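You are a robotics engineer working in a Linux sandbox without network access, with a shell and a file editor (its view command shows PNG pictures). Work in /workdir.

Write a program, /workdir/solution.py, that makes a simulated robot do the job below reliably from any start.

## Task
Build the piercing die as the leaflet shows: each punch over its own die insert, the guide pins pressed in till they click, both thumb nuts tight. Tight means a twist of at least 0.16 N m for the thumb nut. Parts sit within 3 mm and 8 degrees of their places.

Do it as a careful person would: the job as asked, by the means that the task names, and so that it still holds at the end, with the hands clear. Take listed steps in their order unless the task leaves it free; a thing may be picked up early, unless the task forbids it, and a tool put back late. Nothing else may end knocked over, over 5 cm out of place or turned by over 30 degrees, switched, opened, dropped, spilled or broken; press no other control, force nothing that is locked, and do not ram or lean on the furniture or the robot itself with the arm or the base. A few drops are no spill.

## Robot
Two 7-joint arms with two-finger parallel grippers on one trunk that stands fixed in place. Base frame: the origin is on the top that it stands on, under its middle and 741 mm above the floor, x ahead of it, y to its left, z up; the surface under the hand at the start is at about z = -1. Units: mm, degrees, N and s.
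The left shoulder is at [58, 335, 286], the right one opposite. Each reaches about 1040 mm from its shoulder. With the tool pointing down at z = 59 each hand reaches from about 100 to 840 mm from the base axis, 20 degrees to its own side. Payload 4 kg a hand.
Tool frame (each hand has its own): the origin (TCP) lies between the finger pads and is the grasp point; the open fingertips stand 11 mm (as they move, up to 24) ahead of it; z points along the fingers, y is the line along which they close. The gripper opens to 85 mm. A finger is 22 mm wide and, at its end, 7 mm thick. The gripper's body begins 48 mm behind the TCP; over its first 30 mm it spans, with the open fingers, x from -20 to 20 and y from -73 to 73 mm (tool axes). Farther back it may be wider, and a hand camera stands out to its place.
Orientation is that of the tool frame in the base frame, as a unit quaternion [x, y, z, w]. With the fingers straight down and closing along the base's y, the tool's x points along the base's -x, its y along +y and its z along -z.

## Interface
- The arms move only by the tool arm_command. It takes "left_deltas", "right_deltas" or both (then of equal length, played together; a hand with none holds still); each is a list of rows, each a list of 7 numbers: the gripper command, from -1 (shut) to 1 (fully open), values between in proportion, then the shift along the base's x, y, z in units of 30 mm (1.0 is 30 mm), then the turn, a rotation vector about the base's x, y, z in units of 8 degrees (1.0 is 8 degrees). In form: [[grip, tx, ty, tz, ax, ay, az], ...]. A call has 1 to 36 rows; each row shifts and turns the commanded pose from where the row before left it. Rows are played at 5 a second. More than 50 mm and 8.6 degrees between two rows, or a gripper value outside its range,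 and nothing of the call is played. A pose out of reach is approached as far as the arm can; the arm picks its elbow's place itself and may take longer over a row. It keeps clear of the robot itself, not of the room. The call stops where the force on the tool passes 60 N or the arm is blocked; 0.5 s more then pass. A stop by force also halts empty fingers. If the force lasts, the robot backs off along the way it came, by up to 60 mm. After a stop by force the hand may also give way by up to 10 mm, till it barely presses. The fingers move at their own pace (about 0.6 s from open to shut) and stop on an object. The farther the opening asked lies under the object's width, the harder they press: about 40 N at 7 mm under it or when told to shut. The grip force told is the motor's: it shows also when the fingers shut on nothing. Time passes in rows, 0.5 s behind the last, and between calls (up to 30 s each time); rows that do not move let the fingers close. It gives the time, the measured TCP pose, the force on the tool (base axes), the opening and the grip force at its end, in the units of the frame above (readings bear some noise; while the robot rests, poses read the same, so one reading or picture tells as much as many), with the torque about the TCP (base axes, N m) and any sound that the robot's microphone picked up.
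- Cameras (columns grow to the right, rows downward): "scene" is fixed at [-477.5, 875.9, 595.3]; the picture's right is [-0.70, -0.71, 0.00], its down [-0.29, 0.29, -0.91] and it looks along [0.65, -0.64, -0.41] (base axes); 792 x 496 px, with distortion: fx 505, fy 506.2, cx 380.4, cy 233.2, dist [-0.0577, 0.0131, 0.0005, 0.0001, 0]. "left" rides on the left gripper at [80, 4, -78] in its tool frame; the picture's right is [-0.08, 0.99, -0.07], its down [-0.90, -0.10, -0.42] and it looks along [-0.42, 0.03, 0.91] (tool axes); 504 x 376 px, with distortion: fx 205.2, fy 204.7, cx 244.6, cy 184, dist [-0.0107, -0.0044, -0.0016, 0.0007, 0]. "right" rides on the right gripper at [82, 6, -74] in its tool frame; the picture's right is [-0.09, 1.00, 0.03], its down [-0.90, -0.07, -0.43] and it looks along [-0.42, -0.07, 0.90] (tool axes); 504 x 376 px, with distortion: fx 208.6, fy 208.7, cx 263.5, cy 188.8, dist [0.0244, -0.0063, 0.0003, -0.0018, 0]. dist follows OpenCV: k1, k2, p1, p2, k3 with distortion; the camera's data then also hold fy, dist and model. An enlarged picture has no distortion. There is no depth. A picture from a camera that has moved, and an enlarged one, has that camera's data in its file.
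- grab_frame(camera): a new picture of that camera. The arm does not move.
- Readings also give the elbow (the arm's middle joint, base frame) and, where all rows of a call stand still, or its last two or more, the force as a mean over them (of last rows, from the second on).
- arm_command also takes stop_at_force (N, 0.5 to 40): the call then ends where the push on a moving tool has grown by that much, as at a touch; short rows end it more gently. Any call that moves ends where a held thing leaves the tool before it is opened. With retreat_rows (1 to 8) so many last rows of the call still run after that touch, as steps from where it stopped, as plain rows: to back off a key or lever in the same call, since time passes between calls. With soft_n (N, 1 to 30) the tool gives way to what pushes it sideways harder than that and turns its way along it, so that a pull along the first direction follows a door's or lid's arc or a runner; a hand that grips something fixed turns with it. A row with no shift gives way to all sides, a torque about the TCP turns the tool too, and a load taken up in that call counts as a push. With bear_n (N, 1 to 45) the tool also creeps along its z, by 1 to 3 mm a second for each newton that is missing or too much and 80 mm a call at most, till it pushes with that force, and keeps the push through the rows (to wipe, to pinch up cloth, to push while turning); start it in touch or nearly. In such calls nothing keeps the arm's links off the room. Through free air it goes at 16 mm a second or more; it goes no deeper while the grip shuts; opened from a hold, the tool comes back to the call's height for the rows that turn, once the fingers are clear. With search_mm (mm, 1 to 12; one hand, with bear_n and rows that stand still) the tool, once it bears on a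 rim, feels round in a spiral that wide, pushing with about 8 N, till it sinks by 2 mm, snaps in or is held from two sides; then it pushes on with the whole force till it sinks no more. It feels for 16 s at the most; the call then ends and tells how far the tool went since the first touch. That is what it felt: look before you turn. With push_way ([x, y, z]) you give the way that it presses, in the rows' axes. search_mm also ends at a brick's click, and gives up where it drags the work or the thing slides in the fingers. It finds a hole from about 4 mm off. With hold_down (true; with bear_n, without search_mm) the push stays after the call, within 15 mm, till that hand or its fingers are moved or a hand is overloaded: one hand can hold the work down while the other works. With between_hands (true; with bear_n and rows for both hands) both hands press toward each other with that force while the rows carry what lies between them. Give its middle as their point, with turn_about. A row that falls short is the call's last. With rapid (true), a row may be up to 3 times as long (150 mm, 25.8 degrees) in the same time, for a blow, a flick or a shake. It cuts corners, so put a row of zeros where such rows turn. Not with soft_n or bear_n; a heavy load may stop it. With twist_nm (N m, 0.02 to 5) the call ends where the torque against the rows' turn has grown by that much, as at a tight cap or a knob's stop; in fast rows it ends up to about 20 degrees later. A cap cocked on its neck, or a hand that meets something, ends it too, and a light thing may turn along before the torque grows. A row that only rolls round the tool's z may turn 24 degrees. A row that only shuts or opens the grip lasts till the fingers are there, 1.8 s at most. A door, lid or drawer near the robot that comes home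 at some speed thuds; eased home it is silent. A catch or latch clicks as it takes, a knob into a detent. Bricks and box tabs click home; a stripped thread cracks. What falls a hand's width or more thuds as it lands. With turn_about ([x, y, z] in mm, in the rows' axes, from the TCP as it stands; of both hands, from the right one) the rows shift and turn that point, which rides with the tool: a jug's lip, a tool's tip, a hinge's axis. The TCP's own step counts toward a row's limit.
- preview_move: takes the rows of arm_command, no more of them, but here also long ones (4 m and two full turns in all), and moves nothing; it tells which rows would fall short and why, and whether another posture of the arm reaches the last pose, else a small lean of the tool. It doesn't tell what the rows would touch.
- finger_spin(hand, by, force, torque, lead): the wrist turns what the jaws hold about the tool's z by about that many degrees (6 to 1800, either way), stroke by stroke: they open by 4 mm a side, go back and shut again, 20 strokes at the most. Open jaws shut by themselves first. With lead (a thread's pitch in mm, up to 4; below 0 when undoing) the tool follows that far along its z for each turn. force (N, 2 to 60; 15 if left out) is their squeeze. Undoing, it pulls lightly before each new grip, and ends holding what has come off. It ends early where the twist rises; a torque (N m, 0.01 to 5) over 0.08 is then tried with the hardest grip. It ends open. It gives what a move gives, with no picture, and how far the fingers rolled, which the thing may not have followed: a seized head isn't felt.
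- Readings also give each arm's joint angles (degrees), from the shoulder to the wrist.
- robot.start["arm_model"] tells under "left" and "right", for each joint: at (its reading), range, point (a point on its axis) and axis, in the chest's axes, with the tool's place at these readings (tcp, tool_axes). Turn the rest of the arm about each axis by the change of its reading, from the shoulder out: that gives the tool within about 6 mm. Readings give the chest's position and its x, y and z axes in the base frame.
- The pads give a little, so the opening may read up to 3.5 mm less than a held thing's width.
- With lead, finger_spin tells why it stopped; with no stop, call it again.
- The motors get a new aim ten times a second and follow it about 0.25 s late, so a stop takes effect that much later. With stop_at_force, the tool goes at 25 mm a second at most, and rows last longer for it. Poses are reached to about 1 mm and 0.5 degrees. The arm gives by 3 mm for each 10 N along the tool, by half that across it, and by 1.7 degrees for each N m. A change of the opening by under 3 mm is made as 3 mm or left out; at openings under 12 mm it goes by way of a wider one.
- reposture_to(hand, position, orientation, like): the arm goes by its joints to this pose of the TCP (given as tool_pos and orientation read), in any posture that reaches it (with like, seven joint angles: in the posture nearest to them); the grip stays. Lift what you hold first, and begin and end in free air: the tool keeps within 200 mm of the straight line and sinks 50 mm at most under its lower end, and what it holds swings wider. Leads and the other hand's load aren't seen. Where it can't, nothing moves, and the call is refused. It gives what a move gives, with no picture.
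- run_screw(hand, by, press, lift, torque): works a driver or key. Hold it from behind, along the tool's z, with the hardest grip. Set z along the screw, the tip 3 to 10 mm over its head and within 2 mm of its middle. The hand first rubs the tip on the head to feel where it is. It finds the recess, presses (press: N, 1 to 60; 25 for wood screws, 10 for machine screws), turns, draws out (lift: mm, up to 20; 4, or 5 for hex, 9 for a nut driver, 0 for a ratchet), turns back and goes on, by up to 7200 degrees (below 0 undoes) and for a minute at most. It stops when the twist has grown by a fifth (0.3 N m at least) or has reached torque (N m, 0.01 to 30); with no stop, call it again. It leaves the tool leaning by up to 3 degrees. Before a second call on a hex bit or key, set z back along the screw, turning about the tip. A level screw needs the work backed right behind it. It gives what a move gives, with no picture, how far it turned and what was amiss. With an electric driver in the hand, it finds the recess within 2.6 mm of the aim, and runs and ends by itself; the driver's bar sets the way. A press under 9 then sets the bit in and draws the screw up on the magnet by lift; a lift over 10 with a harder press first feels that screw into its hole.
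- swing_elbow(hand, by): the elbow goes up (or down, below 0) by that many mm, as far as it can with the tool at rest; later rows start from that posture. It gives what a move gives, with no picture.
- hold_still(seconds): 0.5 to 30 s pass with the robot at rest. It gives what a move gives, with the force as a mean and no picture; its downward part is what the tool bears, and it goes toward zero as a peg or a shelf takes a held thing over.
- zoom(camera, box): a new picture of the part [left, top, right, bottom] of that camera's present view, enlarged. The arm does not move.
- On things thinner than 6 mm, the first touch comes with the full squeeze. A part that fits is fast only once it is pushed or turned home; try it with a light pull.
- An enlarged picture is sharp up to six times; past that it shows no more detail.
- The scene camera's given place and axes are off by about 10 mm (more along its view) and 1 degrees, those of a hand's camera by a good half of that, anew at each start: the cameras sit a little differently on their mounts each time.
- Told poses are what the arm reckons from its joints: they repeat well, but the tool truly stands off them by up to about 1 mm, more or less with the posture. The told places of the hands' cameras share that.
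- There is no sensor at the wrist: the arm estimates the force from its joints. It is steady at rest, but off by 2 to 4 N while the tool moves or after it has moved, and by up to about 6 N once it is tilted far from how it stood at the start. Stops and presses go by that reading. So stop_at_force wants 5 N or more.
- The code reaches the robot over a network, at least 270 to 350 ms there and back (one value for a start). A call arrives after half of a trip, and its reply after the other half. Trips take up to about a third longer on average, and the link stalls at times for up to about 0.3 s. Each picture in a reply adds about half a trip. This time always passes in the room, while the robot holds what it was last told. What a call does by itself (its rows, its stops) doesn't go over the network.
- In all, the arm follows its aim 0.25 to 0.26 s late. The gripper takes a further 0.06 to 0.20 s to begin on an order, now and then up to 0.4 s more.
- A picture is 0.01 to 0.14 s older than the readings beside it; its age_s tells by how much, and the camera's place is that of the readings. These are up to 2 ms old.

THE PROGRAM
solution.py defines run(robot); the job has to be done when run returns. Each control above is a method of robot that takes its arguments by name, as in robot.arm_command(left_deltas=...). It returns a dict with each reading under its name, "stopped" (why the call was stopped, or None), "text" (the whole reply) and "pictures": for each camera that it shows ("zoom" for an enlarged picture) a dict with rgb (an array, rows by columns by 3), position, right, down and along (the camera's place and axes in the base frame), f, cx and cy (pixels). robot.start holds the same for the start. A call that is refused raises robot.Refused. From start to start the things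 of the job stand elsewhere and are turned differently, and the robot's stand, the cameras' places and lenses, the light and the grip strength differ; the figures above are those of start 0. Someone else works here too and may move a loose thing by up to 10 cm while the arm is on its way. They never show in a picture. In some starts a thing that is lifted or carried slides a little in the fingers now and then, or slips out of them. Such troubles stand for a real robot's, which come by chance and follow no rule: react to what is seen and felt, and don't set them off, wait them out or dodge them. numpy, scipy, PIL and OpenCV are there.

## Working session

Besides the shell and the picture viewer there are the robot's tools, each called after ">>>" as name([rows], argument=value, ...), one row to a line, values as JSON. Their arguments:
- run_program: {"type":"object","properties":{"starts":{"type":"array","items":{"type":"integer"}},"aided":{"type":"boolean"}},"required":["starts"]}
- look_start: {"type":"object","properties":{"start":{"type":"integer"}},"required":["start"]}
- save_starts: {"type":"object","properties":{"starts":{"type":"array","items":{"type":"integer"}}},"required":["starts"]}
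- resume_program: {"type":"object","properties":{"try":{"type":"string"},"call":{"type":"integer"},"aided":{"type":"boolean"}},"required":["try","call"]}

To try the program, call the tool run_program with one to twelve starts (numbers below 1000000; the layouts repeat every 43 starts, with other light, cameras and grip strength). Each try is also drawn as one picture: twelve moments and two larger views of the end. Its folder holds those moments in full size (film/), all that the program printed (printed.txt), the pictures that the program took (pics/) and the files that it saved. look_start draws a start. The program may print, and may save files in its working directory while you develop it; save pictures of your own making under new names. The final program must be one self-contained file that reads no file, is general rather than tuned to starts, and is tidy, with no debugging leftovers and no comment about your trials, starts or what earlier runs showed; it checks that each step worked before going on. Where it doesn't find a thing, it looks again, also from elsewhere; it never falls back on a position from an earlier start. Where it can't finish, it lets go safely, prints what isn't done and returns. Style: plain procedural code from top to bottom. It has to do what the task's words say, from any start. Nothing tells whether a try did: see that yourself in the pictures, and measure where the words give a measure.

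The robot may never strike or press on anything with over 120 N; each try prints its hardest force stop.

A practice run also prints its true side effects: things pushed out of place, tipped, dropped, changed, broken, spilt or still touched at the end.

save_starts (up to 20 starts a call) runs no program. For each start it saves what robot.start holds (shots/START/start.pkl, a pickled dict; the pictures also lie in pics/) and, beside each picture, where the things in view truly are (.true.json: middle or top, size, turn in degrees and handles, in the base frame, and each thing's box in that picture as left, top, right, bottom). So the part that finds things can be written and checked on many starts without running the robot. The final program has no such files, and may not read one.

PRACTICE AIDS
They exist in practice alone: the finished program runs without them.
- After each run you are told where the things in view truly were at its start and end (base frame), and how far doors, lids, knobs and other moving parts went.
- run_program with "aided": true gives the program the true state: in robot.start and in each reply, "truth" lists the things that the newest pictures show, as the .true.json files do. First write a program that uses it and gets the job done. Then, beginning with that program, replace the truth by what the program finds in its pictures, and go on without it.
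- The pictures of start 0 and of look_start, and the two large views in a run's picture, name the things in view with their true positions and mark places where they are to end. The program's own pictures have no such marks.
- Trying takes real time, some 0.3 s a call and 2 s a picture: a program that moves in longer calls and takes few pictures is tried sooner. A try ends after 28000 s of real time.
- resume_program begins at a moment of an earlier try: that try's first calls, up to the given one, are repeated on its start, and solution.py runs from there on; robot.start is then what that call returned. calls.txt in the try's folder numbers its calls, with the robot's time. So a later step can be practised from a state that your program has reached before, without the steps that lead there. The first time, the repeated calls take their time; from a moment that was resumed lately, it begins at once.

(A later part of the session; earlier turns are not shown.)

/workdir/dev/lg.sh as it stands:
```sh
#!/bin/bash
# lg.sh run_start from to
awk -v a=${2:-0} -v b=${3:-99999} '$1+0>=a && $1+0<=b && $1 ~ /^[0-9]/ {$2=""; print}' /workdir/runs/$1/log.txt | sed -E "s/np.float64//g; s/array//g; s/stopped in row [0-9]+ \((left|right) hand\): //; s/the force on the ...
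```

>>> run_program(starts=[33,34,35,36,37,38,39,40,41,42])

```text
start 33: the program ran to its end; ended at 2047 s after 861 calls; force stops 0; side effects: none; picture: runs/031_start33/film.png
truly, at the start (base frame, mm): die shoe middle [334.0, -210.0, 52.0], turned -8.0 degrees; small round die insert middle [154.0, 201.0, 8.0], turned -8.0 degrees; small round piercing punch middle [255.0, 80.0, 35.0], turned -172.0 degrees; square die insert middle [321.0, 82.0, 20.0], turned 150.0 degrees; square piercing punch middle [343.0, 164.0, 35.0], turned 177.0 degrees; large round die insert middle [369.0, 206.0, 20.0], turned -76.0 degrees; large round piercing punch middle [362.0, 90.0, 35.0], turned 138.0 degrees; pillar spacer middle [158.0, 268.0, 5.0], turned 73.0 degrees; urethane spring middle [456.0, 92.0, 21.0], turned 71.0 degrees; pillar spacer middle [215.0, 149.0, 5.0], turned 173.0 degrees; urethane spring middle [390.0, 307.0, 21.0], turned -90.0 degrees; pillar collar middle [237.0, -590.0, 15.0], turned -119.0 degrees; stripper plate middle [273.0, -504.0, 21.0], turned 98.0 degrees; punch holder plate middle [434.0, -521.0, 22.0], turned -100.0 degrees; backing plate middle [357.0, -503.0, 21.0], turned 83.0 degrees; guide pin middle [464.0, 240.0, 16.0], turned -113.0 degrees
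truly, at the end (base frame, mm): die shoe middle [334.0, -210.0, 52.0], turned -8.0 degrees; square die insert middle [334.0, -210.0, 18.0], turned -98.0 degrees; square piercing punch middle [335.0, -210.0, 63.0], turned 82.0 degrees; large round die insert middle [374.0, -215.0, 18.0], turned -121.0 degrees; large round piercing punch middle [374.0, -216.0, 63.0], turned 65.0 degrees; pillar spacer middle [411.0, -221.0, 27.0], turned 165.0 degrees; urethane spring middle [258.0, -199.0, 55.0], turned 72.0 degrees; urethane spring middle [412.0, -221.0, 55.0], turned -33.0 degrees; pillar collar middle [411.0, -221.0, 84.0], turned -46.0 degrees; stripper plate middle [334.0, -210.0, 39.0], turned -8.0 degrees; punch holder plate middle [335.0, -210.0, 73.0], turned -8.0 degrees; backing plate middle [334.0, -210.0, 94.0], turned 172.0 degrees; guide pin middle [367.0, -257.0, 22.0], turned 143.0 degrees; thumb nut middle [257.0, -199.0, 106.0], turned -177.0 degrees; guide pin middle [290.0, -246.0, 22.0], turned 63.0 degrees; thumb nut middle [412.0, -221.0, 106.0], turned 37.0 degrees
The die is built.

start 34: the program ran to its end; ended at 1870 s after 843 calls; force stops 0; side effects: none; picture: runs/031_start34/film.png
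truly, at the start (base frame, mm): die shoe middle [302.0, 118.0, 45.0], turned -57.0 degrees; small round die insert middle [155.0, 367.0, 1.0], turned -16.0 degrees; small round piercing punch middle [148.0, 512.0, 17.0], turned -115.0 degrees; square die insert middle [274.0, 456.0, 13.0], turned 93.0 degrees; square piercing punch middle [279.0, 297.0, 17.0], turned 173.0 degrees; large round die insert middle [372.0, 440.0, 13.0], turned 25.0 degrees; large round piercing punch middle [280.0, 358.0, 29.0], turned 166.0 degrees; pillar spacer middle [159.0, 469.0, -2.0], turned 173.0 degrees; urethane spring middle [275.0, 572.0, 15.0], turned -140.0 degrees; pillar spacer middle [362.0, 544.0, 10.0], turned -20.0 degrees; urethane spring middle [309.0, 597.0, 3.0], turned 179.0 degrees; pillar collar middle [183.0, -311.0, 9.0], turned 37.0 degrees; stripper plate middle [462.0, -211.0, 14.0], turned 84.0 degrees; punch holder plate middle [346.0, -250.0, 15.0], turned 78.0 degrees; backing plate middle [290.0, -213.0, 14.0], turned 84.0 degrees; guide pin middle [491.0, 467.0, 9.0], turned -126.0 degrees
truly, at the end (base frame, mm): die shoe middle [302.0, 118.0, 45.0], turned -57.0 degrees; square die insert middle [302.0, 117.0, 11.0], turned 123.0 degrees; square piercing punch middle [302.0, 117.0, 57.0], turned 123.0 degrees; large round die insert middle [324.0, 85.0, 11.0], turned 0.0 degrees; large round piercing punch middle [324.0, 84.0, 57.0], turned 92.0 degrees; pillar spacer middle [259.0, 183.0, 20.0], turned 147.0 degrees; urethane spring middle [259.0, 182.0, 49.0], turned -162.0 degrees; pillar spacer middle [344.0, 52.0, 20.0], turned -76.0 degrees; urethane spring middle [344.0, 52.0, 49.0], turned 86.0 degrees; pillar collar middle [345.0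, 52.0, 78.0], turned -5.0 degrees; stripper plate middle [302.0, 117.0, 32.0], turned -57.0 degrees; punch holder plate middle [302.0, 117.0, 66.0], turned -57.0 degrees; backing plate middle [302.0, 118.0, 88.0], turned 123.0 degrees; guide pin middle [288.0, 62.0, 15.0], turned -118.0 degrees; thumb nut middle [259.0, 183.0, 99.0], turned -94.0 degrees; guide pin middle [245.0, 127.0, 16.0], turned -70.0 degrees
The die is built.

start 35: the program ran to its end; ended at 1992 s after 849 calls; force stops 0; side effects: none; picture: runs/031_start35/film.png
truly, at the start (base frame, mm): die shoe middle [377.0, 26.0, 54.0], turned 136.0 degrees; small round die insert middle [164.0, 363.0, 10.0], turned 6.0 degrees; small round piercing punch middle [150.0, 275.0, 26.0], turned -36.0 degrees; square die insert middle [412.0, 451.0, 22.0], turned -96.0 degrees; square piercing punch middle [262.0, 258.0, 26.0], turned -74.0 degrees; large round die insert middle [342.0, 368.0, 22.0], turned 78.0 degrees; large round piercing punch middle [341.0, 240.0, 26.0], turned 108.0 degrees; pillar spacer middle [204.0, 359.0, 19.0], turned 98.0 degrees; urethane spring middle [267.0, 411.0, 24.0], turned -69.0 degrees; pillar spacer middle [204.0, 248.0, 7.0], turned -153.0 degrees; urethane spring middle [380.0, 488.0, 24.0], turned 156.0 degrees; pillar collar middle [147.0, -363.0, 6.0], turned -37.0 degrees; stripper plate middle [545.0, -296.0, 23.0], turned 98.0 degrees; punch holder plate middle [475.0, -304.0, 24.0], turned 100.0 degrees; backing plate middle [390.0, -334.0, 23.0], turned 114.0 degrees; guide pin middle [356.0, 437.0, 18.0], turned 81.0 degrees
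truly, at the end (base frame, mm): die shoe middle [377.0, 26.0, 54.0], turned 136.0 degrees; small round die insert middle [406.0, -1.0, 20.0], turned 42.0 degrees; small round piercing punch middle [405.0, -1.0, 66.0], turned 66.0 degrees; square die insert middle [378.0, 26.0, 20.0], turned -134.0 degrees; square piercing punch middle [377.0, 26.0, 66.0], turned -134.0 degrees; large round die insert middle [349.0, 54.0, 20.0], turned -33.0 degrees; large round piercing punch middle [349.0, 54.0, 66.0], turned 107.0 degrees; pillar spacer middle [322.0, 80.0, 29.0], turned 35.0 degrees; urethane spring middle [434.0, -29.0, 58.0], turned -151.0 degrees; pillar collar middle [433.0, -28.0, 87.0], turned 133.0 degrees; pillar spacer middle [433.0, -28.0, 29.0], turned -158.0 degrees; urethane spring middle [322.0, 80.0, 58.0], turned 155.0 degrees; pillar collar middle [321.0, 80.0, 86.0], turned -54.0 degrees; stripper plate middle [377.0, 26.0, 41.0], turned 136.0 degrees; punch holder plate middle [377.0, 26.0, 75.0], turned 136.0 degrees; backing plate middle [377.0, 26.0, 97.0], turned 136.0 degrees
The die is built.

start 36: the program ran to its end; ended at 2768 s after 1530 calls; force stops 0; side effects: ds nut1 on the floor; picture: runs/031_start36/film.png
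truly, at the start (base frame, mm): die shoe middle [325.0, -205.0, 47.0], turned -60.0 degrees; small round die insert middle [189.0, 61.0, 3.0], turned 129.0 degrees; small round piercing punch middle [189.0, 241.0, 18.0], turned -12.0 degrees; square die insert middle [288.0, 197.0, 15.0], turned -53.0 degrees; square piercing punch middle [306.0, 125.0, 30.0], turned -76.0 degrees; large round die insert middle [404.0, 98.0, 15.0], turned 86.0 degrees; large round piercing punch middle [337.0, 84.0, 30.0], turned 67.0 degrees; pillar spacer middle [240.0, 229.0, 12.0], turned 26.0 degrees; urethane spring middle [219.0, 166.0, 16.0], turned 112.0 degrees; pillar collar middle [476.0, 181.0, 10.0], turned -156.0 degrees; pillar spacer middle [300.0, -451.0, 12.0], turned 131.0 degrees; urethane spring middle [405.0, 314.0, 16.0], turned 175.0 degrees; pillar collar middle [230.0, -357.0, -2.0], turned 80.0 degrees; stripper plate middle [363.0, -495.0, 16.0], turned 95.0 degrees; punch holder plate middle [540.0, -473.0, 17.0], turned -76.0 degrees; backing plate middle [464.0, -459.0, 16.0], turned -69.0 degrees
truly, at the end (base frame, mm): die shoe middle [325.0, -205.0, 47.0], turned -60.0 degrees; square die insert middle [325.0, -205.0, 13.0], turned -150.0 degrees; square piercing punch middle [326.0, -205.0, 58.0], turned 120.0 degrees; large round die insert middle [346.0, -240.0, 14.0], turned 62.0 degrees; large round piercing punch middle [346.0, -240.0, 58.0], turned 62.0 degrees; pillar spacer middle [364.0, -273.0, 22.0], turned 137.0 degrees; urethane spring middle [287.0, -137.0, 50.0], turned 176.0 degrees; pillar collar middle [364.0, -273.0, 79.0], turned 85.0 degrees; pillar spacer middle [286.0, -138.0, 22.0], turned -149.0 degrees; urethane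 spring middle [364.0, -273.0, 50.0], turned -103.0 degrees; pillar collar middle [286.0, -138.0, 79.0], turned 173.0 degrees; stripper plate middle [326.0, -205.0, 34.0], turned -60.0 degrees; punch holder plate middle [326.0, -205.0, 68.0], turned -60.0 degrees; backing plate middle [325.0, -205.0, 89.0], turned -60.0 degrees; guide pin middle [269.0, -192.0, 17.0], turned -12.0 degrees; thumb nut middle [286.0, -138.0, 101.0], turned -115.0 degrees
Stopped: no thumb nut was found. Not fitted: thumb nut

start 37: the program ran to its end; ended at 2450 s after 1183 calls; force stops 0; side effects: none; picture: runs/031_start37/film.png
truly, at the start (base frame, mm): die shoe middle [298.0, -80.0, 47.0], turned -85.0 degrees; small round die insert middle [200.0, 423.0, 3.0], turned -150.0 degrees; small round piercing punch middle [340.0, 300.0, 30.0], turned -176.0 degrees; square die insert middle [288.0, 351.0, 15.0], turned -104.0 degrees; square piercing punch middle [257.0, 430.0, 30.0], turned -162.0 degrees; large round die insert middle [186.0, -288.0, 15.0], turned 84.0 degrees; large round piercing punch middle [314.0, 247.0, 30.0], turned -88.0 degrees; pillar spacer middle [182.0, 246.0, 0.0], turned -87.0 degrees; urethane spring middle [406.0, 306.0, 16.0], turned -54.0 degrees; pillar collar middle [-1.0, -223.0, -2.0], turned 18.0 degrees; pillar spacer middle [169.0, 365.0, 0.0], turned -111.0 degrees; urethane spring middle [532.0, 294.0, 16.0], turned 59.0 degrees; pillar collar middle [55.0, -216.0, -2.0], turned -79.0 degrees; stripper plate middle [393.0, -371.0, 16.0], turned 82.0 degrees; punch holder plate middle [334.0, -375.0, 17.0], turned 84.0 degrees; backing plate middle [247.0, -348.0, 16.0], turned 79.0 degrees
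truly, at the end (base frame, mm): die shoe middle [298.0, -80.0, 47.0], turned -85.0 degrees; small round piercing punch middle [295.0, -42.0, 58.0], turned -176.0 degrees; square die insert middle [298.0, -80.0, 13.0], turned -85.0 degrees; square piercing punch middle [298.0, -80.0, 58.0], turned -85.0 degrees; large round piercing punch middle [301.0, -120.0, 58.0], turned 6.0 degrees; urethane spring middle [292.0, -3.0, 50.0], turned -105.0 degrees; pillar spacer middle [305.0, -158.0, 22.0], turned -46.0 degrees; urethane spring middle [305.0, -158.0, 50.0], turned 12.0 degrees; stripper plate middle [298.0, -80.0, 34.0], turned -85.0 degrees; punch holder plate middle [298.0, -80.0, 68.0], turned -85.0 degrees; backing plate middle [298.0, -80.0, 89.0], turned 94.0 degrees; guide pin middle [253.0, -45.0, 17.0], turned -53.0 degrees; thumb nut middle [291.0, -2.0, 101.0], turned 101.0 degrees; guide pin middle [259.0, -122.0, 17.0], turned 46.0 degrees; thumb nut middle [304.0, -158.0, 101.0], turned -171.0 degrees; orange t-shirt middle [268.0, 681.0, 33.0], its own corners (two of the hem, then the upper outer ends) [[158.0, 690.0, -1.0], [286.0, 692.0, -7.0], [164.0, 585.0, 2.0], [195.0, 755.0, -7.0]], the middle of its top edge [384.0, 653.0, -3.0], 13% lying open
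The die is built.

start 38: the program ran to its end; ended at 2169 s after 923 calls; force stops 0; side effects: none; picture: runs/031_start38/film.png
truly, at the start (base frame, mm): die shoe middle [264.0, -141.0, 48.0], turned 104.0 degrees; small round die insert middle [137.0, 208.0, 4.0], turned -12.0 degrees; small round piercing punch middle [226.0, 113.0, 32.0], turned -14.0 degrees; square die insert middle [199.0, 205.0, 16.0], turned 176.0 degrees; square piercing punch middle [250.0, 78.0, 20.0], turned 162.0 degrees; large round die insert middle [339.0, 117.0, 16.0], turned 101.0 degrees; large round piercing punch middle [304.0, 205.0, 32.0], turned -30.0 degrees; pillar spacer middle [213.0, 246.0, 13.0], turned -130.0 degrees; urethane spring middle [482.0, 217.0, 18.0], turned 76.0 degrees; pillar spacer middle [152.0, 78.0, 1.0], turned -147.0 degrees; urethane spring middle [387.0, 229.0, 18.0], turned -13.0 degrees; pillar collar middle [207.0, -331.0, -1.0], turned 84.0 degrees; stripper plate middle [481.0, -437.0, 17.0], turned 92.0 degrees; punch holder plate middle [313.0, -465.0, 18.0], turned 79.0 degrees; backing plate middle [391.0, -451.0, 17.0], turned 94.0 degrees; guide pin middle [330.0, 325.0, 12.0], turned -13.0 degrees
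truly, at the end (base frame, mm): die shoe middle [264.0, -141.0, 48.0], turned 104.0 degrees; square piercing punch middle [264.0, -141.0, 60.0], turned -166.0 degrees; large round die insert middle [255.0, -103.0, 14.0], turned 99.0 degrees; large round piercing punch middle [255.0, -103.0, 60.0], turned -30.0 degrees; urethane spring middle [246.0, -65.0, 52.0], turned 81.0 degrees; pillar spacer middle [282.0, -217.0, 23.0], turned -143.0 degrees; urethane spring middle [282.0, -217.0, 52.0], turned -7.0 degrees; pillar collar middle [283.0, -217.0, 80.0], turned 22.0 degrees; stripper plate middle [264.0, -142.0, 35.0], turned 104.0 degrees; punch holder plate middle [264.0, -141.0, 69.0], turned 104.0 degrees; backing plate middle [264.0, -141.0, 90.0], turned -76.0 degrees; guide pin middle [296.0, -94.0, 18.0], turned 18.0 degrees; thumb nut middle [246.0, -66.0, 102.0], turned -27.0 degrees; guide pin middle [314.0, -169.0, 18.0], turned -62.0 degrees; thumb nut middle [282.0, -217.0, 102.0], turned 171.0 degrees; shop rag middle [485.0, 666.0, 164.0], its own corners [[429.0, 728.0, 155.0], [498.0, 745.0, 156.0], [608.0, 664.0, 182.0], [456.0, 542.0, 158.0]], 53% lying open
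The die is built.

start 39: the program ran to its end; ended at 1374 s after 584 calls; force stops 0; side effects: none; picture: runs/031_start39/film.png
truly, at the start (base frame, mm): die shoe middle [295.0, -243.0, 53.0], turned -58.0 degrees; small round die insert middle [172.0, 184.0, 9.0], turned 108.0 degrees; square die insert middle [296.0, 0.0, 9.0], turned -140.0 degrees; square piercing punch middle [255.0, 157.0, 36.0], turned 119.0 degrees; large round die insert middle [183.0, -559.0, 21.0], turned 129.0 degrees; large round piercing punch middle [350.0, -3.0, 24.0], turned -91.0 degrees; pillar spacer middle [514.0, 248.0, 18.0], turned 41.0 degrees; urethane spring middle [433.0, 248.0, 22.0], turned 63.0 degrees; stripper plate middle [455.0, -543.0, 22.0], turned 65.0 degrees; punch holder plate middle [347.0, -546.0, 23.0], turned 83.0 degrees; backing plate middle [267.0, -547.0, 22.0], turned 83.0 degrees; guide pin middle [485.0, 121.0, 17.0], turned 129.0 degrees; thumb nut middle [330.0, 134.0, 17.0], turned -148.0 degrees; guide pin middle [415.0, 34.0, 17.0], turned 125.0 degrees; piercing die leaflet middle [585.0, -217.0, 130.0], turned -93.0 degrees; shop rag middle [590.0, 547.0, 168.0], its own corners [[544.0, 615.0, 160.0], [614.0, 623.0, 161.0], [711.0, 527.0, 186.0], [544.0, 428.0, 162.0]], 53% lying open
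truly, at the end (base frame, mm): die shoe middle [301.0, -205.0, 53.0], turned -67.0 degrees; small round die insert middle [286.0, -169.0, 19.0], turned 146.0 degrees; square die insert middle [301.0, -205.0, 19.0], turned 113.0 degrees; square piercing punch middle [255.0, 157.0, 36.0], turned 119.0 degrees; large round die insert middle [316.0, -242.0, 19.0], turned -85.0 degrees; large round piercing punch middle [350.0, -3.0, 24.0], turned -91.0 degrees; pillar spacer middle [514.0, 248.0, 18.0], turned 41.0 degrees; urethane spring middle [433.0, 248.0, 22.0], turned 63.0 degrees; pillar collar middle [69.0, -455.0, 4.0], turned 46.0 degrees; urethane spring middle [222.0, -519.0, 22.0], turned -59.0 degrees; stripper plate middle [455.0, -543.0, 22.0], turned 65.0 degrees; punch holder plate middle [347.0, -546.0, 23.0], turned 83.0 degrees; backing plate middle [267.0, -547.0, 22.0], turned 83.0 degrees; guide pin middle [486.0, 123.0, 17.0], turned 61.0 degrees; thumb nut middle [330.0, 134.0, 17.0], turned -148.0 degrees; guide pin middle [119.0, -332.0, 4.0], turned 39.0 degrees
Stopped: the guide pin would not go into its place. Not fitted: guide pin, guide pin, spacer, spacer, stripper plate, spring, spring, holder plate, small punch, square punch, large punch, collar, collar, backing plate, thumb nut, thumb nut

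start 40: the program ran to its end; ended at 2200 s after 951 calls; force stops 0; side effects: none; picture: runs/031_start40/film.png
truly, at the start (base frame, mm): die shoe middle [335.0, 56.0, 46.0], turned -4.0 degrees; small round die insert middle [222.0, 401.0, 2.0], turned 57.0 degrees; small round piercing punch middle [368.0, 371.0, 30.0], turned -135.0 degrees; square die insert middle [316.0, 205.0, 14.0], turned 5.0 degrees; square piercing punch middle [365.0, 165.0, 18.0], turned 21.0 degrees; large round die insert middle [403.0, 342.0, 14.0], turned 69.0 degrees; large round piercing punch middle [367.0, 206.0, 30.0], turned 47.0 degrees; pillar spacer middle [197.0, 208.0, -1.0], turned -25.0 degrees; urethane spring middle [435.0, 413.0, 16.0], turned -152.0 degrees; pillar collar middle [216.0, -237.0, -2.0], turned 159.0 degrees; pillar spacer middle [210.0, 327.0, -1.0], turned 44.0 degrees; urethane spring middle [332.0, 431.0, 16.0], turned -32.0 degrees; pillar collar middle [182.0, -313.0, -2.0], turned 147.0 degrees; stripper plate middle [387.0, -420.0, 15.0], turned -98.0 degrees; punch holder plate middle [445.0, -439.0, 16.0], turned -103.0 degrees; backing plate middle [313.0, -389.0, 15.0], turned -94.0 degrees
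truly, at the end (base frame, mm): die shoe middle [335.0, 56.0, 46.0], turned -4.0 degrees; small round piercing punch middle [296.0, 58.0, 58.0], turned 117.0 degrees; square die insert middle [335.0, 56.0, 12.0], turned -94.0 degrees; square piercing punch middle [335.0, 56.0, 58.0], turned -95.0 degrees; large round die insert middle [375.0, 54.0, 13.0], turned 31.0 degrees; large round piercing punch middle [375.0, 53.0, 58.0], turned 43.0 degrees; pillar spacer middle [258.0, 62.0, 21.0], turned -44.0 degrees; urethane spring middle [258.0, 62.0, 50.0], turned 98.0 degrees; pillar collar middle [257.0, 62.0, 79.0], turned 144.0 degrees; pillar spacer middle [413.0, 50.0, 21.0], turned -15.0 degrees; urethane spring middle [413.0, 50.0, 50.0], turned -60.0 degrees; pillar collar middle [413.0, 50.0, 79.0], turned 61.0 degrees; stripper plate middle [335.0, 56.0, 33.0], turned -4.0 degrees; punch holder plate middle [335.0, 56.0, 67.0], turned -4.0 degrees; backing plate middle [335.0, 56.0, 89.0], turned -4.0 degrees; guide pin middle [293.0, 17.0, 16.0], turned -32.0 degrees
The die is built.

start 41: the program ran to its end; ended at 2137 s after 895 calls; force stops 0; side effects: none; picture: runs/031_start41/film.png
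truly, at the start (base frame, mm): die shoe middle [348.0, 151.0, 52.0], turned 3.0 degrees; small round die insert middle [83.0, 557.0, 8.0], turned 137.0 degrees; small round piercing punch middle [110.0, 417.0, 4.0], turned 104.0 degrees; square die insert middle [313.0, 334.0, 8.0], turned 125.0 degrees; square piercing punch middle [248.0, 319.0, 24.0], turned -125.0 degrees; large round die insert middle [301.0, 454.0, 20.0], turned -81.0 degrees; large round piercing punch middle [218.0, 460.0, 36.0], turned -85.0 degrees; pillar spacer middle [98.0, 494.0, 5.0], turned -169.0 degrees; urethane spring middle [305.0, 592.0, 22.0], turned -96.0 degrees; pillar collar middle [373.0, 493.0, 15.0], turned 115.0 degrees; pillar spacer middle [215.0, -117.0, 17.0], turned 72.0 degrees; urethane spring middle [146.0, 533.0, 22.0], turned -47.0 degrees; pillar collar middle [260.0, -290.0, 15.0], turned 41.0 degrees; stripper plate middle [486.0, -187.0, 21.0], turned 89.0 degrees; punch holder plate middle [341.0, -199.0, 22.0], turned -87.0 degrees; backing plate middle [399.0, -181.0, 21.0], turned 95.0 degrees
truly, at the end (base frame, mm): die shoe middle [348.0, 151.0, 52.0], turned 3.0 degrees; square die insert middle [348.0, 151.0, 18.0], turned 93.0 degrees; square piercing punch middle [348.0, 150.0, 64.0], turned -87.0 degrees; large round die insert middle [388.0, 152.0, 18.0], turned 67.0 degrees; large round piercing punch middle [388.0, 152.0, 64.0], turned -78.0 degrees; pillar spacer middle [426.0, 155.0, 27.0], turned 9.0 degrees; urethane spring middle [427.0, 154.0, 56.0], turned -161.0 degrees; pillar collar middle [270.0, 147.0, 84.0], turned 42.0 degrees; urethane spring middle [270.0, 147.0, 56.0], turned -67.0 degrees; pillar collar middle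 [426.0, 155.0, 84.0], turned 7.0 degrees; stripper plate middle [348.0, 150.0, 39.0], turned 3.0 degrees; punch holder plate middle [348.0, 150.0, 73.0], turned 3.0 degrees; backing plate middle [348.0, 151.0, 94.0], turned -177.0 degrees; guide pin middle [311.0, 107.0, 22.0], turned -8.0 degrees; thumb nut middle [270.0, 147.0, 106.0], turned 149.0 degrees; guide pin middle [389.0, 111.0, 22.0], turned -91.0 degrees
The die is built.

start 42: the program ran to its end; ended at 1586 s after 911 calls; force stops 0; side effects: none; picture: runs/031_start42/film.png
truly, at the start (base frame, mm): die shoe middle [263.0, -7.0, 53.0], turned -173.0 degrees; small round die insert middle [183.0, 333.0, 21.0], turned -102.0 degrees; square die insert middle [247.0, 344.0, 21.0], turned -178.0 degrees; square piercing punch middle [280.0, 201.0, 25.0], turned -108.0 degrees; large round die insert middle [258.0, -372.0, 21.0], turned 62.0 degrees; large round piercing punch middle [343.0, 216.0, 25.0], turned 125.0 degrees; pillar spacer middle [225.0, 456.0, 18.0], turned 88.0 degrees; urethane spring middle [417.0, 454.0, 23.0], turned 14.0 degrees; pillar spacer middle [109.0, 445.0, 6.0], turned -179.0 degrees; urethane spring middle [462.0, 364.0, 23.0], turned 114.0 degrees; pillar collar middle [294.0, -416.0, 16.0], turned 157.0 degrees; stripper plate middle [419.0, -303.0, 22.0], turned -88.0 degrees; punch holder plate middle [348.0, -305.0, 23.0], turned -90.0 degrees; backing plate middle [513.0, -301.0, 22.0], turned 81.0 degrees; guide pin middle [429.0, 271.0, 17.0], turned -137.0 degrees; thumb nut middle [195.0, -405.0, 5.0], turned -142.0 degrees
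truly, at the end (base frame, mm): die shoe middle [263.0, -7.0, 53.0], turned -173.0 degrees; small round die insert middle [302.0, -2.0, 19.0], turned -154.0 degrees; square die insert middle [263.0, -7.0, 19.0], turned 97.0 degrees; square piercing punch middle [280.0, 201.0, 25.0], turned -108.0 degrees; large round die insert middle [223.0, -11.0, 19.0], turned 118.0 degrees; large round piercing punch middle [238.0, -160.0, 7.0], turned -41.0 degrees; pillar spacer middle [341.0, 3.0, 28.0], turned 54.0 degrees; urethane spring middle [417.0, 454.0, 23.0], turned 14.0 degrees; pillar collar middle [131.0, -251.0, 4.0], turned -11.0 degrees; pillar spacer middle [119.0, 348.0, 6.0], turned 90.0 degrees; urethane spring middle [462.0, 364.0, 23.0], turned 114.0 degrees; pillar collar middle [294.0, -416.0, 16.0], turned 157.0 degrees; stripper plate middle [419.0, -303.0, 22.0], turned -88.0 degrees; punch holder plate middle [348.0, -305.0, 23.0], turned -90.0 degrees; backing plate middle [513.0, -301.0, 22.0], turned 81.0 degrees; guide pin middle [296.0, 40.0, 23.0], turned -89.0 degrees
Stopped: the spacer would not go into its place. Not fitted: spacer, stripper plate, spring, spring, holder plate, small punch, square punch, large punch, collar, collar, backing plate, thumb nut, thumb nut
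```

```bash
cd /workdir; python dev/an.py '031*' | cut -c1-900
```

```text
031_start33 seek@145 | guide pin: set_aside@236 set_aside@236 set_aside@258 shove@258 seek@266 set_aside@291 set_aside@354 | stripper plate: set_aside@478 | collar: no_shoe@706 | thumb nut: set_aside@757 set_aside@809 | END cpu 176 MB 211 built 19
031_start34 seek@145 | large insert: SLIP@248 no_travel@248 no_line_up@248 retry@250 seek@250 | guide pin: retry@371 seek@371 | backing plate: SLIP@734 no_travel@734 no_line_up@734 retry@736 seek@736 | END cpu 97 MB 195 built 19
031_start35 seek@145 | guide pin: set_aside@296 set_aside@364 | thumb nut: set_aside@739 set_aside@796 | END cpu 164 MB 210 built 19
031_start36 seek@145 | small insert: SLIP@158 no_travel@158 no_line_up@158 retry@160 seek@160 set_aside@185 set_aside@206 | guide pin: set_aside@373 | holder plate: SLIP@632 no_travel@632 no_line_up@632 retry@634 seek@634 | collar: retry@766 seek@766 SLIP@837 retry@839 seek@839 | thumb nut: set_aside@912 SLIP@925 no_travel@925 seek@927 set_aside@988 SLIP@1000 no_travel@1000 thud@1001 thud@1002 seek@1002 | END cpu 277 MB 266 built 18
031_start37 seek@145 | guide pin: set_aside@595 set_aside@663 refused@677 | large punch: SLIP@950 no_travel@950 no_line_up@950 retry@952 seek@952 | collar: set_aside@1029 | thumb nut: SLIP@1126 no_travel@1126 no_line_up@1126 retry@1128 seek@1128 | END cpu 155 MB 264 built 19
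031_start38 seek@145 | guide pin: set_aside@296 SLIP@308 seek@310 set_aside@336 set_aside@403 | holder plate: no_shoe@617 no_shoe@623 | collar: retry@720 seek@720 | thumb nut: set_aside@819 set_aside@871 | END cpu 165 MB 210 built 19
031_start39 seek@145 | square insert: SLIP@198 no_travel@198 no_line_up@198 retry@200 seek@200 set_aside@225 | guide pin: set_aside@330 SLIP@372 no_travel@372 no_line_up@372 retry@374 seek@374 set_aside@521 shove@521 refused@521 no_travel@524 set_aside@524 shove@524 no_travel@525 set_aside@525 shove@525 no_travel@526 set_aside@526 shove@526 no_travel@527 set_aside@527 shove@527 no_travel@528 set_aside@528 shove@528 no_travel@529 set_aside@529 shove@529 refused@531 no_travel@535 set_aside@535 shove@535 refused@537 no_travel@540 set_aside@540 shove@540 refused@541 no_travel@545 set_aside@545 shove@545 refused@546 no_travel@548 set_aside@548 shove@548 refused@549 no_travel@552 set_aside@552 shove@552 refused@553 no_travel@557 set_aside@557 shove@557 refused@559 no_travel@562 set_aside@562 shove@562 refused@563 no_travel@567 set_aside@567 shove@567 refused@568 no_travel@571 set_aside@571 sho
031_start40 seek@145 | small insert: retry@157 seek@157 | large insert: SLIP@299 no_travel@299 no_line_up@299 retry@301 seek@301 | guide pin: set_aside@430 refused@465 | holder plate: SLIP@642 retry@644 seek@644 | thumb nut: set_aside@841 set_aside@893 | END cpu 146 MB 209 built 19
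031_start41 seek@146 | guide pin: set_aside@283 | spring: no_recheck@483 retry@483 seek@483 | small punch: set_aside@589 shove@589 refused@589 seek@597 set_aside@622 | thumb nut: set_aside@791 set_aside@842 | END cpu 187 MB 212 built 19
031_start42 seek@145 | square insert: no_recheck@231 retry@231 seek@231 | guide pin: set_aside@322 SLIP@336 no_travel@336 seek@338 set_aside@534 SLIP@573 no_travel@573 no_line_up@573 retry@575 seek@575 set_aside@600 set_aside@600 | spacer: SLIP@706 no_travel@706 no_line_up@706 retry@708 seek@708 refused@732 no_travel@735 retry@735 seek@735 set_aside@759 refused@759 no_travel@762 retry@762 seek@762 set_aside@786 refused@786 no_travel@789 retry@789 seek@789 set_aside@910 set_aside@910 set_aside@910 set_aside@910 set_aside@910 set_aside@910 set_aside@910 set_aside@910 set_aside@910 set_aside@910 set_aside@910 set_aside@910 set_aside@910 set_aside@910 set_aside@910 set_aside@910 | END cpu 457 MB 211 built 6
```

```bash
cd /workdir; n=$(grep -n "do_step (thumb" runs/031_start36/log.txt | head -1 | awk -F'[: ]+' '{print $2}'); echo $n; W=190 dev/lg.sh 031_start36 $n | grep -v "saf12\|locate_shoe\| shoe " | head -70
```

```text
912
912 seen_in_place (backing plate (0 0 75.3) 89) 0.1 -> <backing plate [-0.0 -0.0 75.5 h-0.2] m0.87/581>
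912 < fit_part -> True
912 > do_step (thumb nut (-78 0 87) 89)
912 > set_aside <thumb nut [241.7 -465.6 -1.8 h-0.0] m0.64/742> fn
912 access_to_spot <thumb nut [241.7 -465.6 -1.8 h-0.0] m0.64/742> fn inf -> fn cpu15
917 recheck (v917) -> True <thumb nut [240.9 -464.9 -1.8 h-3.0] m0.84/162>
919 . arm {saf8} [249.3 -467.7 18.9] F [1.4 -1.0 1.0] w 41.3
920 recheck (v917 v920) -> True <thumb nut [240.8 -464.9 -1.7 h-16.5] m0.84/342>
923 < pick_up -> <plan right c5.4 w29 gap12 grip[0.8 -0.0 23.2 t155.0 h0.0] target[220.0 0.0 -1.3 h30.0]> cpu2
923 > put_down right ([220.0 0.0 -1.3 h30.0] [240.9 -464.9 -1.8 h-18.0])
925 . rep {} [249.6 -15.3 171.0] F [1.3 -0.8 0.4] w 0.0 heard: thud stopped (right hand): the held thing left the tool
925 travel right [227.9 4.6 61.5 t155.0 h30.0] -> False
927 < put_down -> None
927 < set_aside -> True cpu17
927 > seek
953 find_parts (v930 v939 v947) (thumb nut) (61.6 -239.6) (421.6 200.4) 0.5 -> () missing []
953 < seek -> None cpu5
953 > fit_part <thumb nut [248.1 -20.1 -1.8 h0.1] m0.52/562> (thumb nut (-78 0 87) 89) fn
958 recheck (v958) -> True <thumb nut [247.6 -21.3 -1.8 h-7.7] m0.87/163>
963 recheck (v963) -> True <thumb nut [247.3 -19.8 -1.8 h-7.7] m0.88/163>
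965 . arm {saf8} [247.2 -19.7 16.7] F [-3.1 0.4 3.7] w 41.5
966 recheck (v963 v966) -> True <thumb nut [247.2 -19.7 -1.7 h-31.0] m0.86/328>
969 < pick_up -> <plan left c2.3 w29 gap12 grip[0.0 -0.0 19.4 t180.0 h-0.0] target[286.4 -138.1 100.5 h58.6]> cpu2
973 check_grip left -> True <thumb nut [-0.5 0.1 18.4 t179.7 h0.0] m0.94/102>
976 check_grip left -> True <thumb nut [-0.5 0.3 18.4 t179.7 h0.0] m0.93/102>
978 > screw_on left (thumb nut (-78 0 87) 89)
979 . arm {saf6} [286.2 -138.6 126.2] F [-2.1 0.2 3.5] w 29.3 TOUCH
980 . arm {saf6} [286.2 -138.6 126.1] F [-1.9 -0.3 3.6] w 29.3 TOUCH
981 . fin {'by': 1800 'torque': 0.25} [286.7 -138.4 122.1] F [-2.2 0.3 0.4] w 43.7 fingers rolled: 1030.0 strokes: 6
982 . fin {'by': 1800 'torque': 0.25} [286.7 -137.1 119.2] F [-1.8 -0.7 -0.2] w 42.5 fingers rolled: 910.0 strokes: 6
983 . fin {'by': 1800 'torque': 0.25} [286.6 -137.7 118.0] F [-1.8 0.4 1.7] w 42.5 fingers rolled: 193.0 strokes: 4 stopped: the twist at the wrist rose to the torque asked for
983 spin left 1800 4 -> True
984 . fin {'by': 90 'torque': 0.4} [286.4 -138.0 118.0] F [-2.2 -0.7 0.2] w 42.7 fingers rolled: 2.0 strokes: 2 stopped: the twist at the wrist rose to the torque asked for
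984 spin left 90 2 -> True
986 seen_in_place (thumb nut (-78 0 87) 89) 10 -> <thumb nut [-78.2 -0.2 87.7 t1.0 h0.4] m0.87/162>
986 < screw_on -> True cpu1
988 < fit_part -> True cpu4
988 > do_step (thumb nut (78 0 87) 89)
988 > set_aside <thumb nut [262.2 -520.4 1.2 t24.4 h-178.8] m0.63/736> fn
988 access_to_spot <thumb nut [262.2 -520.4 1.2 t24.4 h-178.8] m0.63/736> fn inf -> fn cpu15
993 recheck (v993) -> True <thumb nut [262.0 -520.2 2.4 t24.5 h-176.1] m0.72/178>
995 . arm {saf8} [259.2 -522.0 24.1] F [0.6 -0.4 0.5] w 41.3
996 recheck (v993 v996) -> True <thumb nut [262.4 -520.2 2.7 t24.5 h-14.2] m0.72/364>
999 < pick_up -> <plan right c7.8 w29 gap12 grip[7.7 -0.0 21.0 t142.0 h-0.0] target[220.0 0.0 -1.3 h0.0]> cpu3
999 > put_down right ([220.0 0.0 -1.3 h0.0] [262.0 -520.2 2.4 t24.5 h-10.7])
1000 . arm {} [259.5 -522.4 211.4] F [0.3 0.2 0.3] w 0.0 heard: thud the held thing left the tool
1000 travel right [226.3 0.0 61.9 t142.3 h-0.0] -> False
1001 . arm {} [259.6 -522.4 211.4] F [0.3 0.2 0.4] w 7.9 heard: thud thud thud
1002 . arm {} [259.3 -522.1 253.4] F [1.6 0.2 -1.2] w 7.9 heard: thud
1002 < put_down -> None
1002 < set_aside -> True cpu18
1002 > seek
1026 find_parts (v1004 v1012 v1020) (thumb nut) (82.5 -740.4) (442.5 -300.4) 0.5 -> ([ 373.5 -728.4 39.2]) missing ['thumb nut']
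1050 find_parts (v1028 v1036 v1044) (thumb nut) (82.4 -740.2) (442.4 -300.2) 0.5 -> ([ 370.4 -728.2 39.2]) missing ['thumb nut']
1148 find_parts (v1053 v1061 v1069 v1077) (thumb nut) (20 -925.6) (680 454.4) -> ([ 299. -118.6 21.2] [383. 439.4 39.2] [ 377. -250.6 21.2]) missing ['thumb nut']
1172 find_parts (v1150 v1158 v1166) (thumb nut) (119.0 -338.6) (479.0 101.4) 0.5 -> ([ 305. -128.6 21.1] [119. 87.4 39.2] [ 119. -179.6 39.2] [119. -53.6 39.2]) missing ['thumb nut']
1202 find_parts (v1176 v1186 v1196) (thumb nut) (203.0 219.4) (563.0 659.4) 0.5 -> ([242. 315.4 -0.8] [374. 474.4 11.2]) missing ['thumb nut']
1228 find_parts (v1206 v1214 v1222) (thumb nut) (197.0 -470.6) (557.0 -30.6) 0.5 -> ([ 197. -452.6 39.2] [197. -44.6 39.2] [ 269. -113.6 20.8] [ 197. -311.6 39.2]) missing ['thumb nut']
1454 find_parts (v1231 v1239 v1247 v1255) (thumb nut) (-119.7 -925.5) (680 454.5) -> ([ 309.3 -133.5 21.2] [ 381.3 -256.5 21.2] [ 555.3 -697.5 39.2] [ 441.3 -709.5 39.2]) missing ['thumb nut
1478 find_parts (v1456 v1464 v1472) (thumb nut) (129.3 -353.5) (489.3 86.5) 0.3 -> ([129.3 72.5 39.2] [ 309.3 -134.5 33.2] [ 129.3 -194.5 39.2] [129.3 -68.5 39.2]) missing ['thumb nut']
1502 find_parts (v1480 v1488 v1496) (thumb nut) (201.3 -476.5) (561.3 -36.5) 0.3 -> ([ 201.3 -458.5 39.2] [201.3 -50.5 39.2] [ 255.3 -107.5 -0.8] [ 312.3 -131.5 32.8]) missing ['thumb nut']
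1528 find_parts (v1504 v1512 v1522) (thumb nut) (375.3 -917.5) (735.3 -477.5) 0.3 -> () missing ['thumb nut']
1528 < seek -> None cpu105
1530 END cpu 277 MB 266 built 18
```

```bash
cd /workdir; W=230 dev/lg.sh 031_start39 355 548 | grep -v "locate_shoe\| shoe \|set_aside\|< shove\|> shove" | head -60
```

```text
356 . arm {saf12} [407.5 -118.1 65.1] F [-0.6 1.3 -0.3] w 37.6
358 recheck (v358) -> True <guide pin [397.0 -101.3 4.3 t90.0 h22.7] m0.83/150>
361 . arm {saf12} [403.0 -116.1 67.6] F [-0.5 0.8 0.6] w 44.4
363 recheck (v363) -> True <guide pin [397.0 -101.3 4.3 t90.0 h22.6] m0.83/112>
365 . arm {saf8} [403.1 -115.5 25.3] F [-1.0 2.8 0.5] w 18.4
366 recheck (v363 v366) -> True <guide pin [397.1 -101.3 4.3 t90.0 h-158.5] m0.88/216>
369 < pick_up -> <plan right c28.6 w14 gap5 grip[-0.7 -0.0 26.5 t128.0 h-0.0] target[238.4 -231.3 28.8 h16.1]>
372 . arm {saf12} [258.5 -225.8 77.5] F [-1.0 2.5 1.2] w 0.0 the held thing left the tool
372 travel right [258.8 -225.4 73.2 t128.0 h16.1] -> False
372 < line_up -> False
372 > put_down right ([397.0 -101.3 4.3 t90.0 h23.0])
374 < put_down -> None
374 < fit_part -> False
374 > seek
399 find_parts (v377 v385 v393) (guide pin) (58.1 -451.7) (418.1 -11.7) 0.5 -> ([ 124.1 -319.7 17.3]) missing ['guide pin']
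423 find_parts (v401 v409 v417) (guide pin) (217.1 -321.3) (577.1 118.7) 0.5 -> () missing ['guide pin']
521 find_parts (v426 v434 v442 v450) (guide pin) (20 -962.6) (680 417.4) -> () missing []
521 < seek -> None cpu10
521 access_to_spot <guide pin [118.6 -331.9 4.3 t90.0 h38.6] m0.78/384> fn inf -> None cpu10
521 plan_shove <guide pin [118.6 -331.9 4.3 t90.0 h38.6] m0.78/384> -> (right [133.5 -361.7 26.0 t135.0 h-15.0] [ 9.1 33.8 0. ]) cpu2
521 REFUSED reposture_to it found no way there; nothing moved
523 . arm {} [138.3 -362.9 97.1] F [-1.3 0.0 1.7] w 8.0 right hand out of reach approached as far as the arm can: row 29 (row 29: the arm would meet the robot's body; short by 6.0 mm and 1.0 degrees)
524 . arm {saf8} [138.7 -363.1 97.0] F [-1.3 0.0 1.4] w 8.0
524 travel right [133.5 -361.7 68.0 t135.0 h-15.0] -> False
524 access_to_spot <guide pin [118.6 -331.9 4.3 t90.0 h38.6] m0.78/384> fn inf -> None cpu11
524 plan_shove <guide pin [118.6 -331.9 4.3 t90.0 h38.6] m0.78/384> -> (right [133.5 -361.7 26.0 t135.0 h-15.0] [ 9.1 33.8 0. ]) cpu2
525 . arm {saf12} [138.2 -363.9 86.8] F [-2.3 1.1 0.1] w 8.0 right hand out of reach approached as far as the arm can: row 2 (row 2: the arm would meet the robot's body; short by 7.0 mm and 0.0 degrees)
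525 travel right [133.5 -361.7 68.0 t135.0 h-15.0] -> False
525 access_to_spot <guide pin [118.6 -331.9 4.3 t90.0 h38.6] m0.78/384> fn inf -> None cpu12
525 plan_shove <guide pin [118.6 -331.9 4.3 t90.0 h38.6] m0.78/384> -> (right [133.5 -361.7 26.0 t135.0 h-15.0] [ 9.1 33.8 0. ]) cpu2
526 . arm {saf12} [138.2 -363.9 86.9] F [-2.2 0.9 0.2] w 8.0 right hand out of reach approached as far as the arm can: row 1 (row 1: the arm would meet the robot's body; short by 10.0 mm and 1.0 degrees)
526 travel right [133.5 -361.7 68.0 t135.0 h-15.0] -> False
526 access_to_spot <guide pin [118.6 -331.9 4.3 t90.0 h38.6] m0.78/384> fn inf -> None cpu11
526 plan_shove <guide pin [118.6 -331.9 4.3 t90.0 h38.6] m0.78/384> -> (right [133.5 -361.7 26.0 t135.0 h-15.0] [ 9.1 33.8 0. ]) cpu2
527 . arm {saf12} [138.2 -363.9 86.9] F [-2.2 1.0 0.2] w 8.0 right hand out of reach approached as far as the arm can: row 1 (row 1: the arm would meet the robot's body; short by 10.0 mm and 1.0 degrees)
527 travel right [133.5 -361.7 68.0 t135.0 h-15.0] -> False
527 access_to_spot <guide pin [118.6 -331.9 4.3 t90.0 h38.6] m0.78/384> fn inf -> None cpu10
527 plan_shove <guide pin [118.6 -331.9 4.3 t90.0 h38.6] m0.78/384> -> (right [133.5 -361.7 26.0 t135.0 h-15.0] [ 9.1 33.8 0. ]) cpu2
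528 . arm {saf12} [138.1 -363.9 86.9] F [-2.0 1.0 0.2] w 8.0 right hand out of reach approached as far as the arm can: row 1 (row 1: the arm would meet the robot's body; short by 10.0 mm and 1.0 degrees)
528 travel right [133.5 -361.7 68.0 t135.0 h-15.0] -> False
528 access_to_spot <guide pin [118.6 -331.9 4.3 t90.0 h38.6] m0.78/384> fn inf -> None cpu10
528 plan_shove <guide pin [118.6 -331.9 4.3 t90.0 h38.6] m0.78/384> -> (right [133.5 -361.7 26.0 t135.0 h-15.0] [ 9.1 33.8 0. ]) cpu2
529 . arm {saf12} [138.1 -363.9 86.9] F [-2.1 1.0 0.3] w 8.0 right hand out of reach approached as far as the arm can: row 1 (row 1: the arm would meet the robot's body; short by 10.0 mm and 1.0 degrees)
529 travel right [133.5 -361.7 68.0 t135.0 h-15.0] -> False
529 access_to_spot <guide pin [118.6 -331.9 4.3 t90.0 h38.6] m0.78/384> fn inf -> None cpu10
529 plan_shove <guide pin [118.6 -331.9 4.3 t90.0 h38.6] m0.78/384> -> (left [132.6 -298.4 26.0 t135.0 h-165.0] [ 14.2 -53.1 0. ]) cpu2
530 . arm {} [138.3 -363.7 87.8] F [-1.7 0.9 1.5] w 8.0 right hand out of reach approached as far as the arm can: row 1 (row 1: the arm would meet the robot's body; short by 9.0 mm and 0.0 degrees)
531 REFUSED reposture_to it found no way there; nothing moved
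534 . arm {} [138.0 -297.1 98.0] F [1.6 1.9 -1.9] w 22.4 left hand out of reach approached as far as the arm can: row 16 (row 16: the arm would meet the robot's body; short by 5.0 mm and 1.0 degrees)
535 . arm {saf8} [137.9 -297.4 97.9] F [1.5 1.6 -1.6] w 22.4
535 travel left [132.6 -298.4 68.0 t135.0 h-165.0] -> False
535 access_to_spot <guide pin [118.6 -331.9 4.3 t90.0 h38.6] m0.78/384> fn inf -> None cpu11
535 plan_shove <guide pin [118.6 -331.9 4.3 t90.0 h38.6] m0.78/384> -> (right [133.5 -361.7 26.0 t135.0 h-15.0] [ 9.1 33.8 0. ]) cpu2
537 REFUSED reposture_to it found no way there; nothing moved
539 . arm {} [137.3 -363.7 97.8] F [-1.8 1.1 0.2] w 8.0 right hand out of reach approached as far as the arm can: row 29 (row 29: the arm would meet the robot's body; short by 5.0 mm and 1.0 degrees)
540 . arm {saf8} [137.6 -363.9 97.8] F [-2.0 1.0 0.3] w 8.0
540 travel right [133.5 -361.7 68.0 t135.0 h-15.0] -> False
540 access_to_spot <guide pin [118.6 -331.9 4.3 t90.0 h38.6] m0.78/384> fn inf -> None cpu11
540 plan_shove <guide pin [118.6 -331.9 4.3 t90.0 h38.6] m0.78/384> -> (left [132.6 -298.4 26.0 t135.0 h-165.0] [ 14.2 -53.1 0. ]) cpu2
541 REFUSED reposture_to it found no way there; nothing moved
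```

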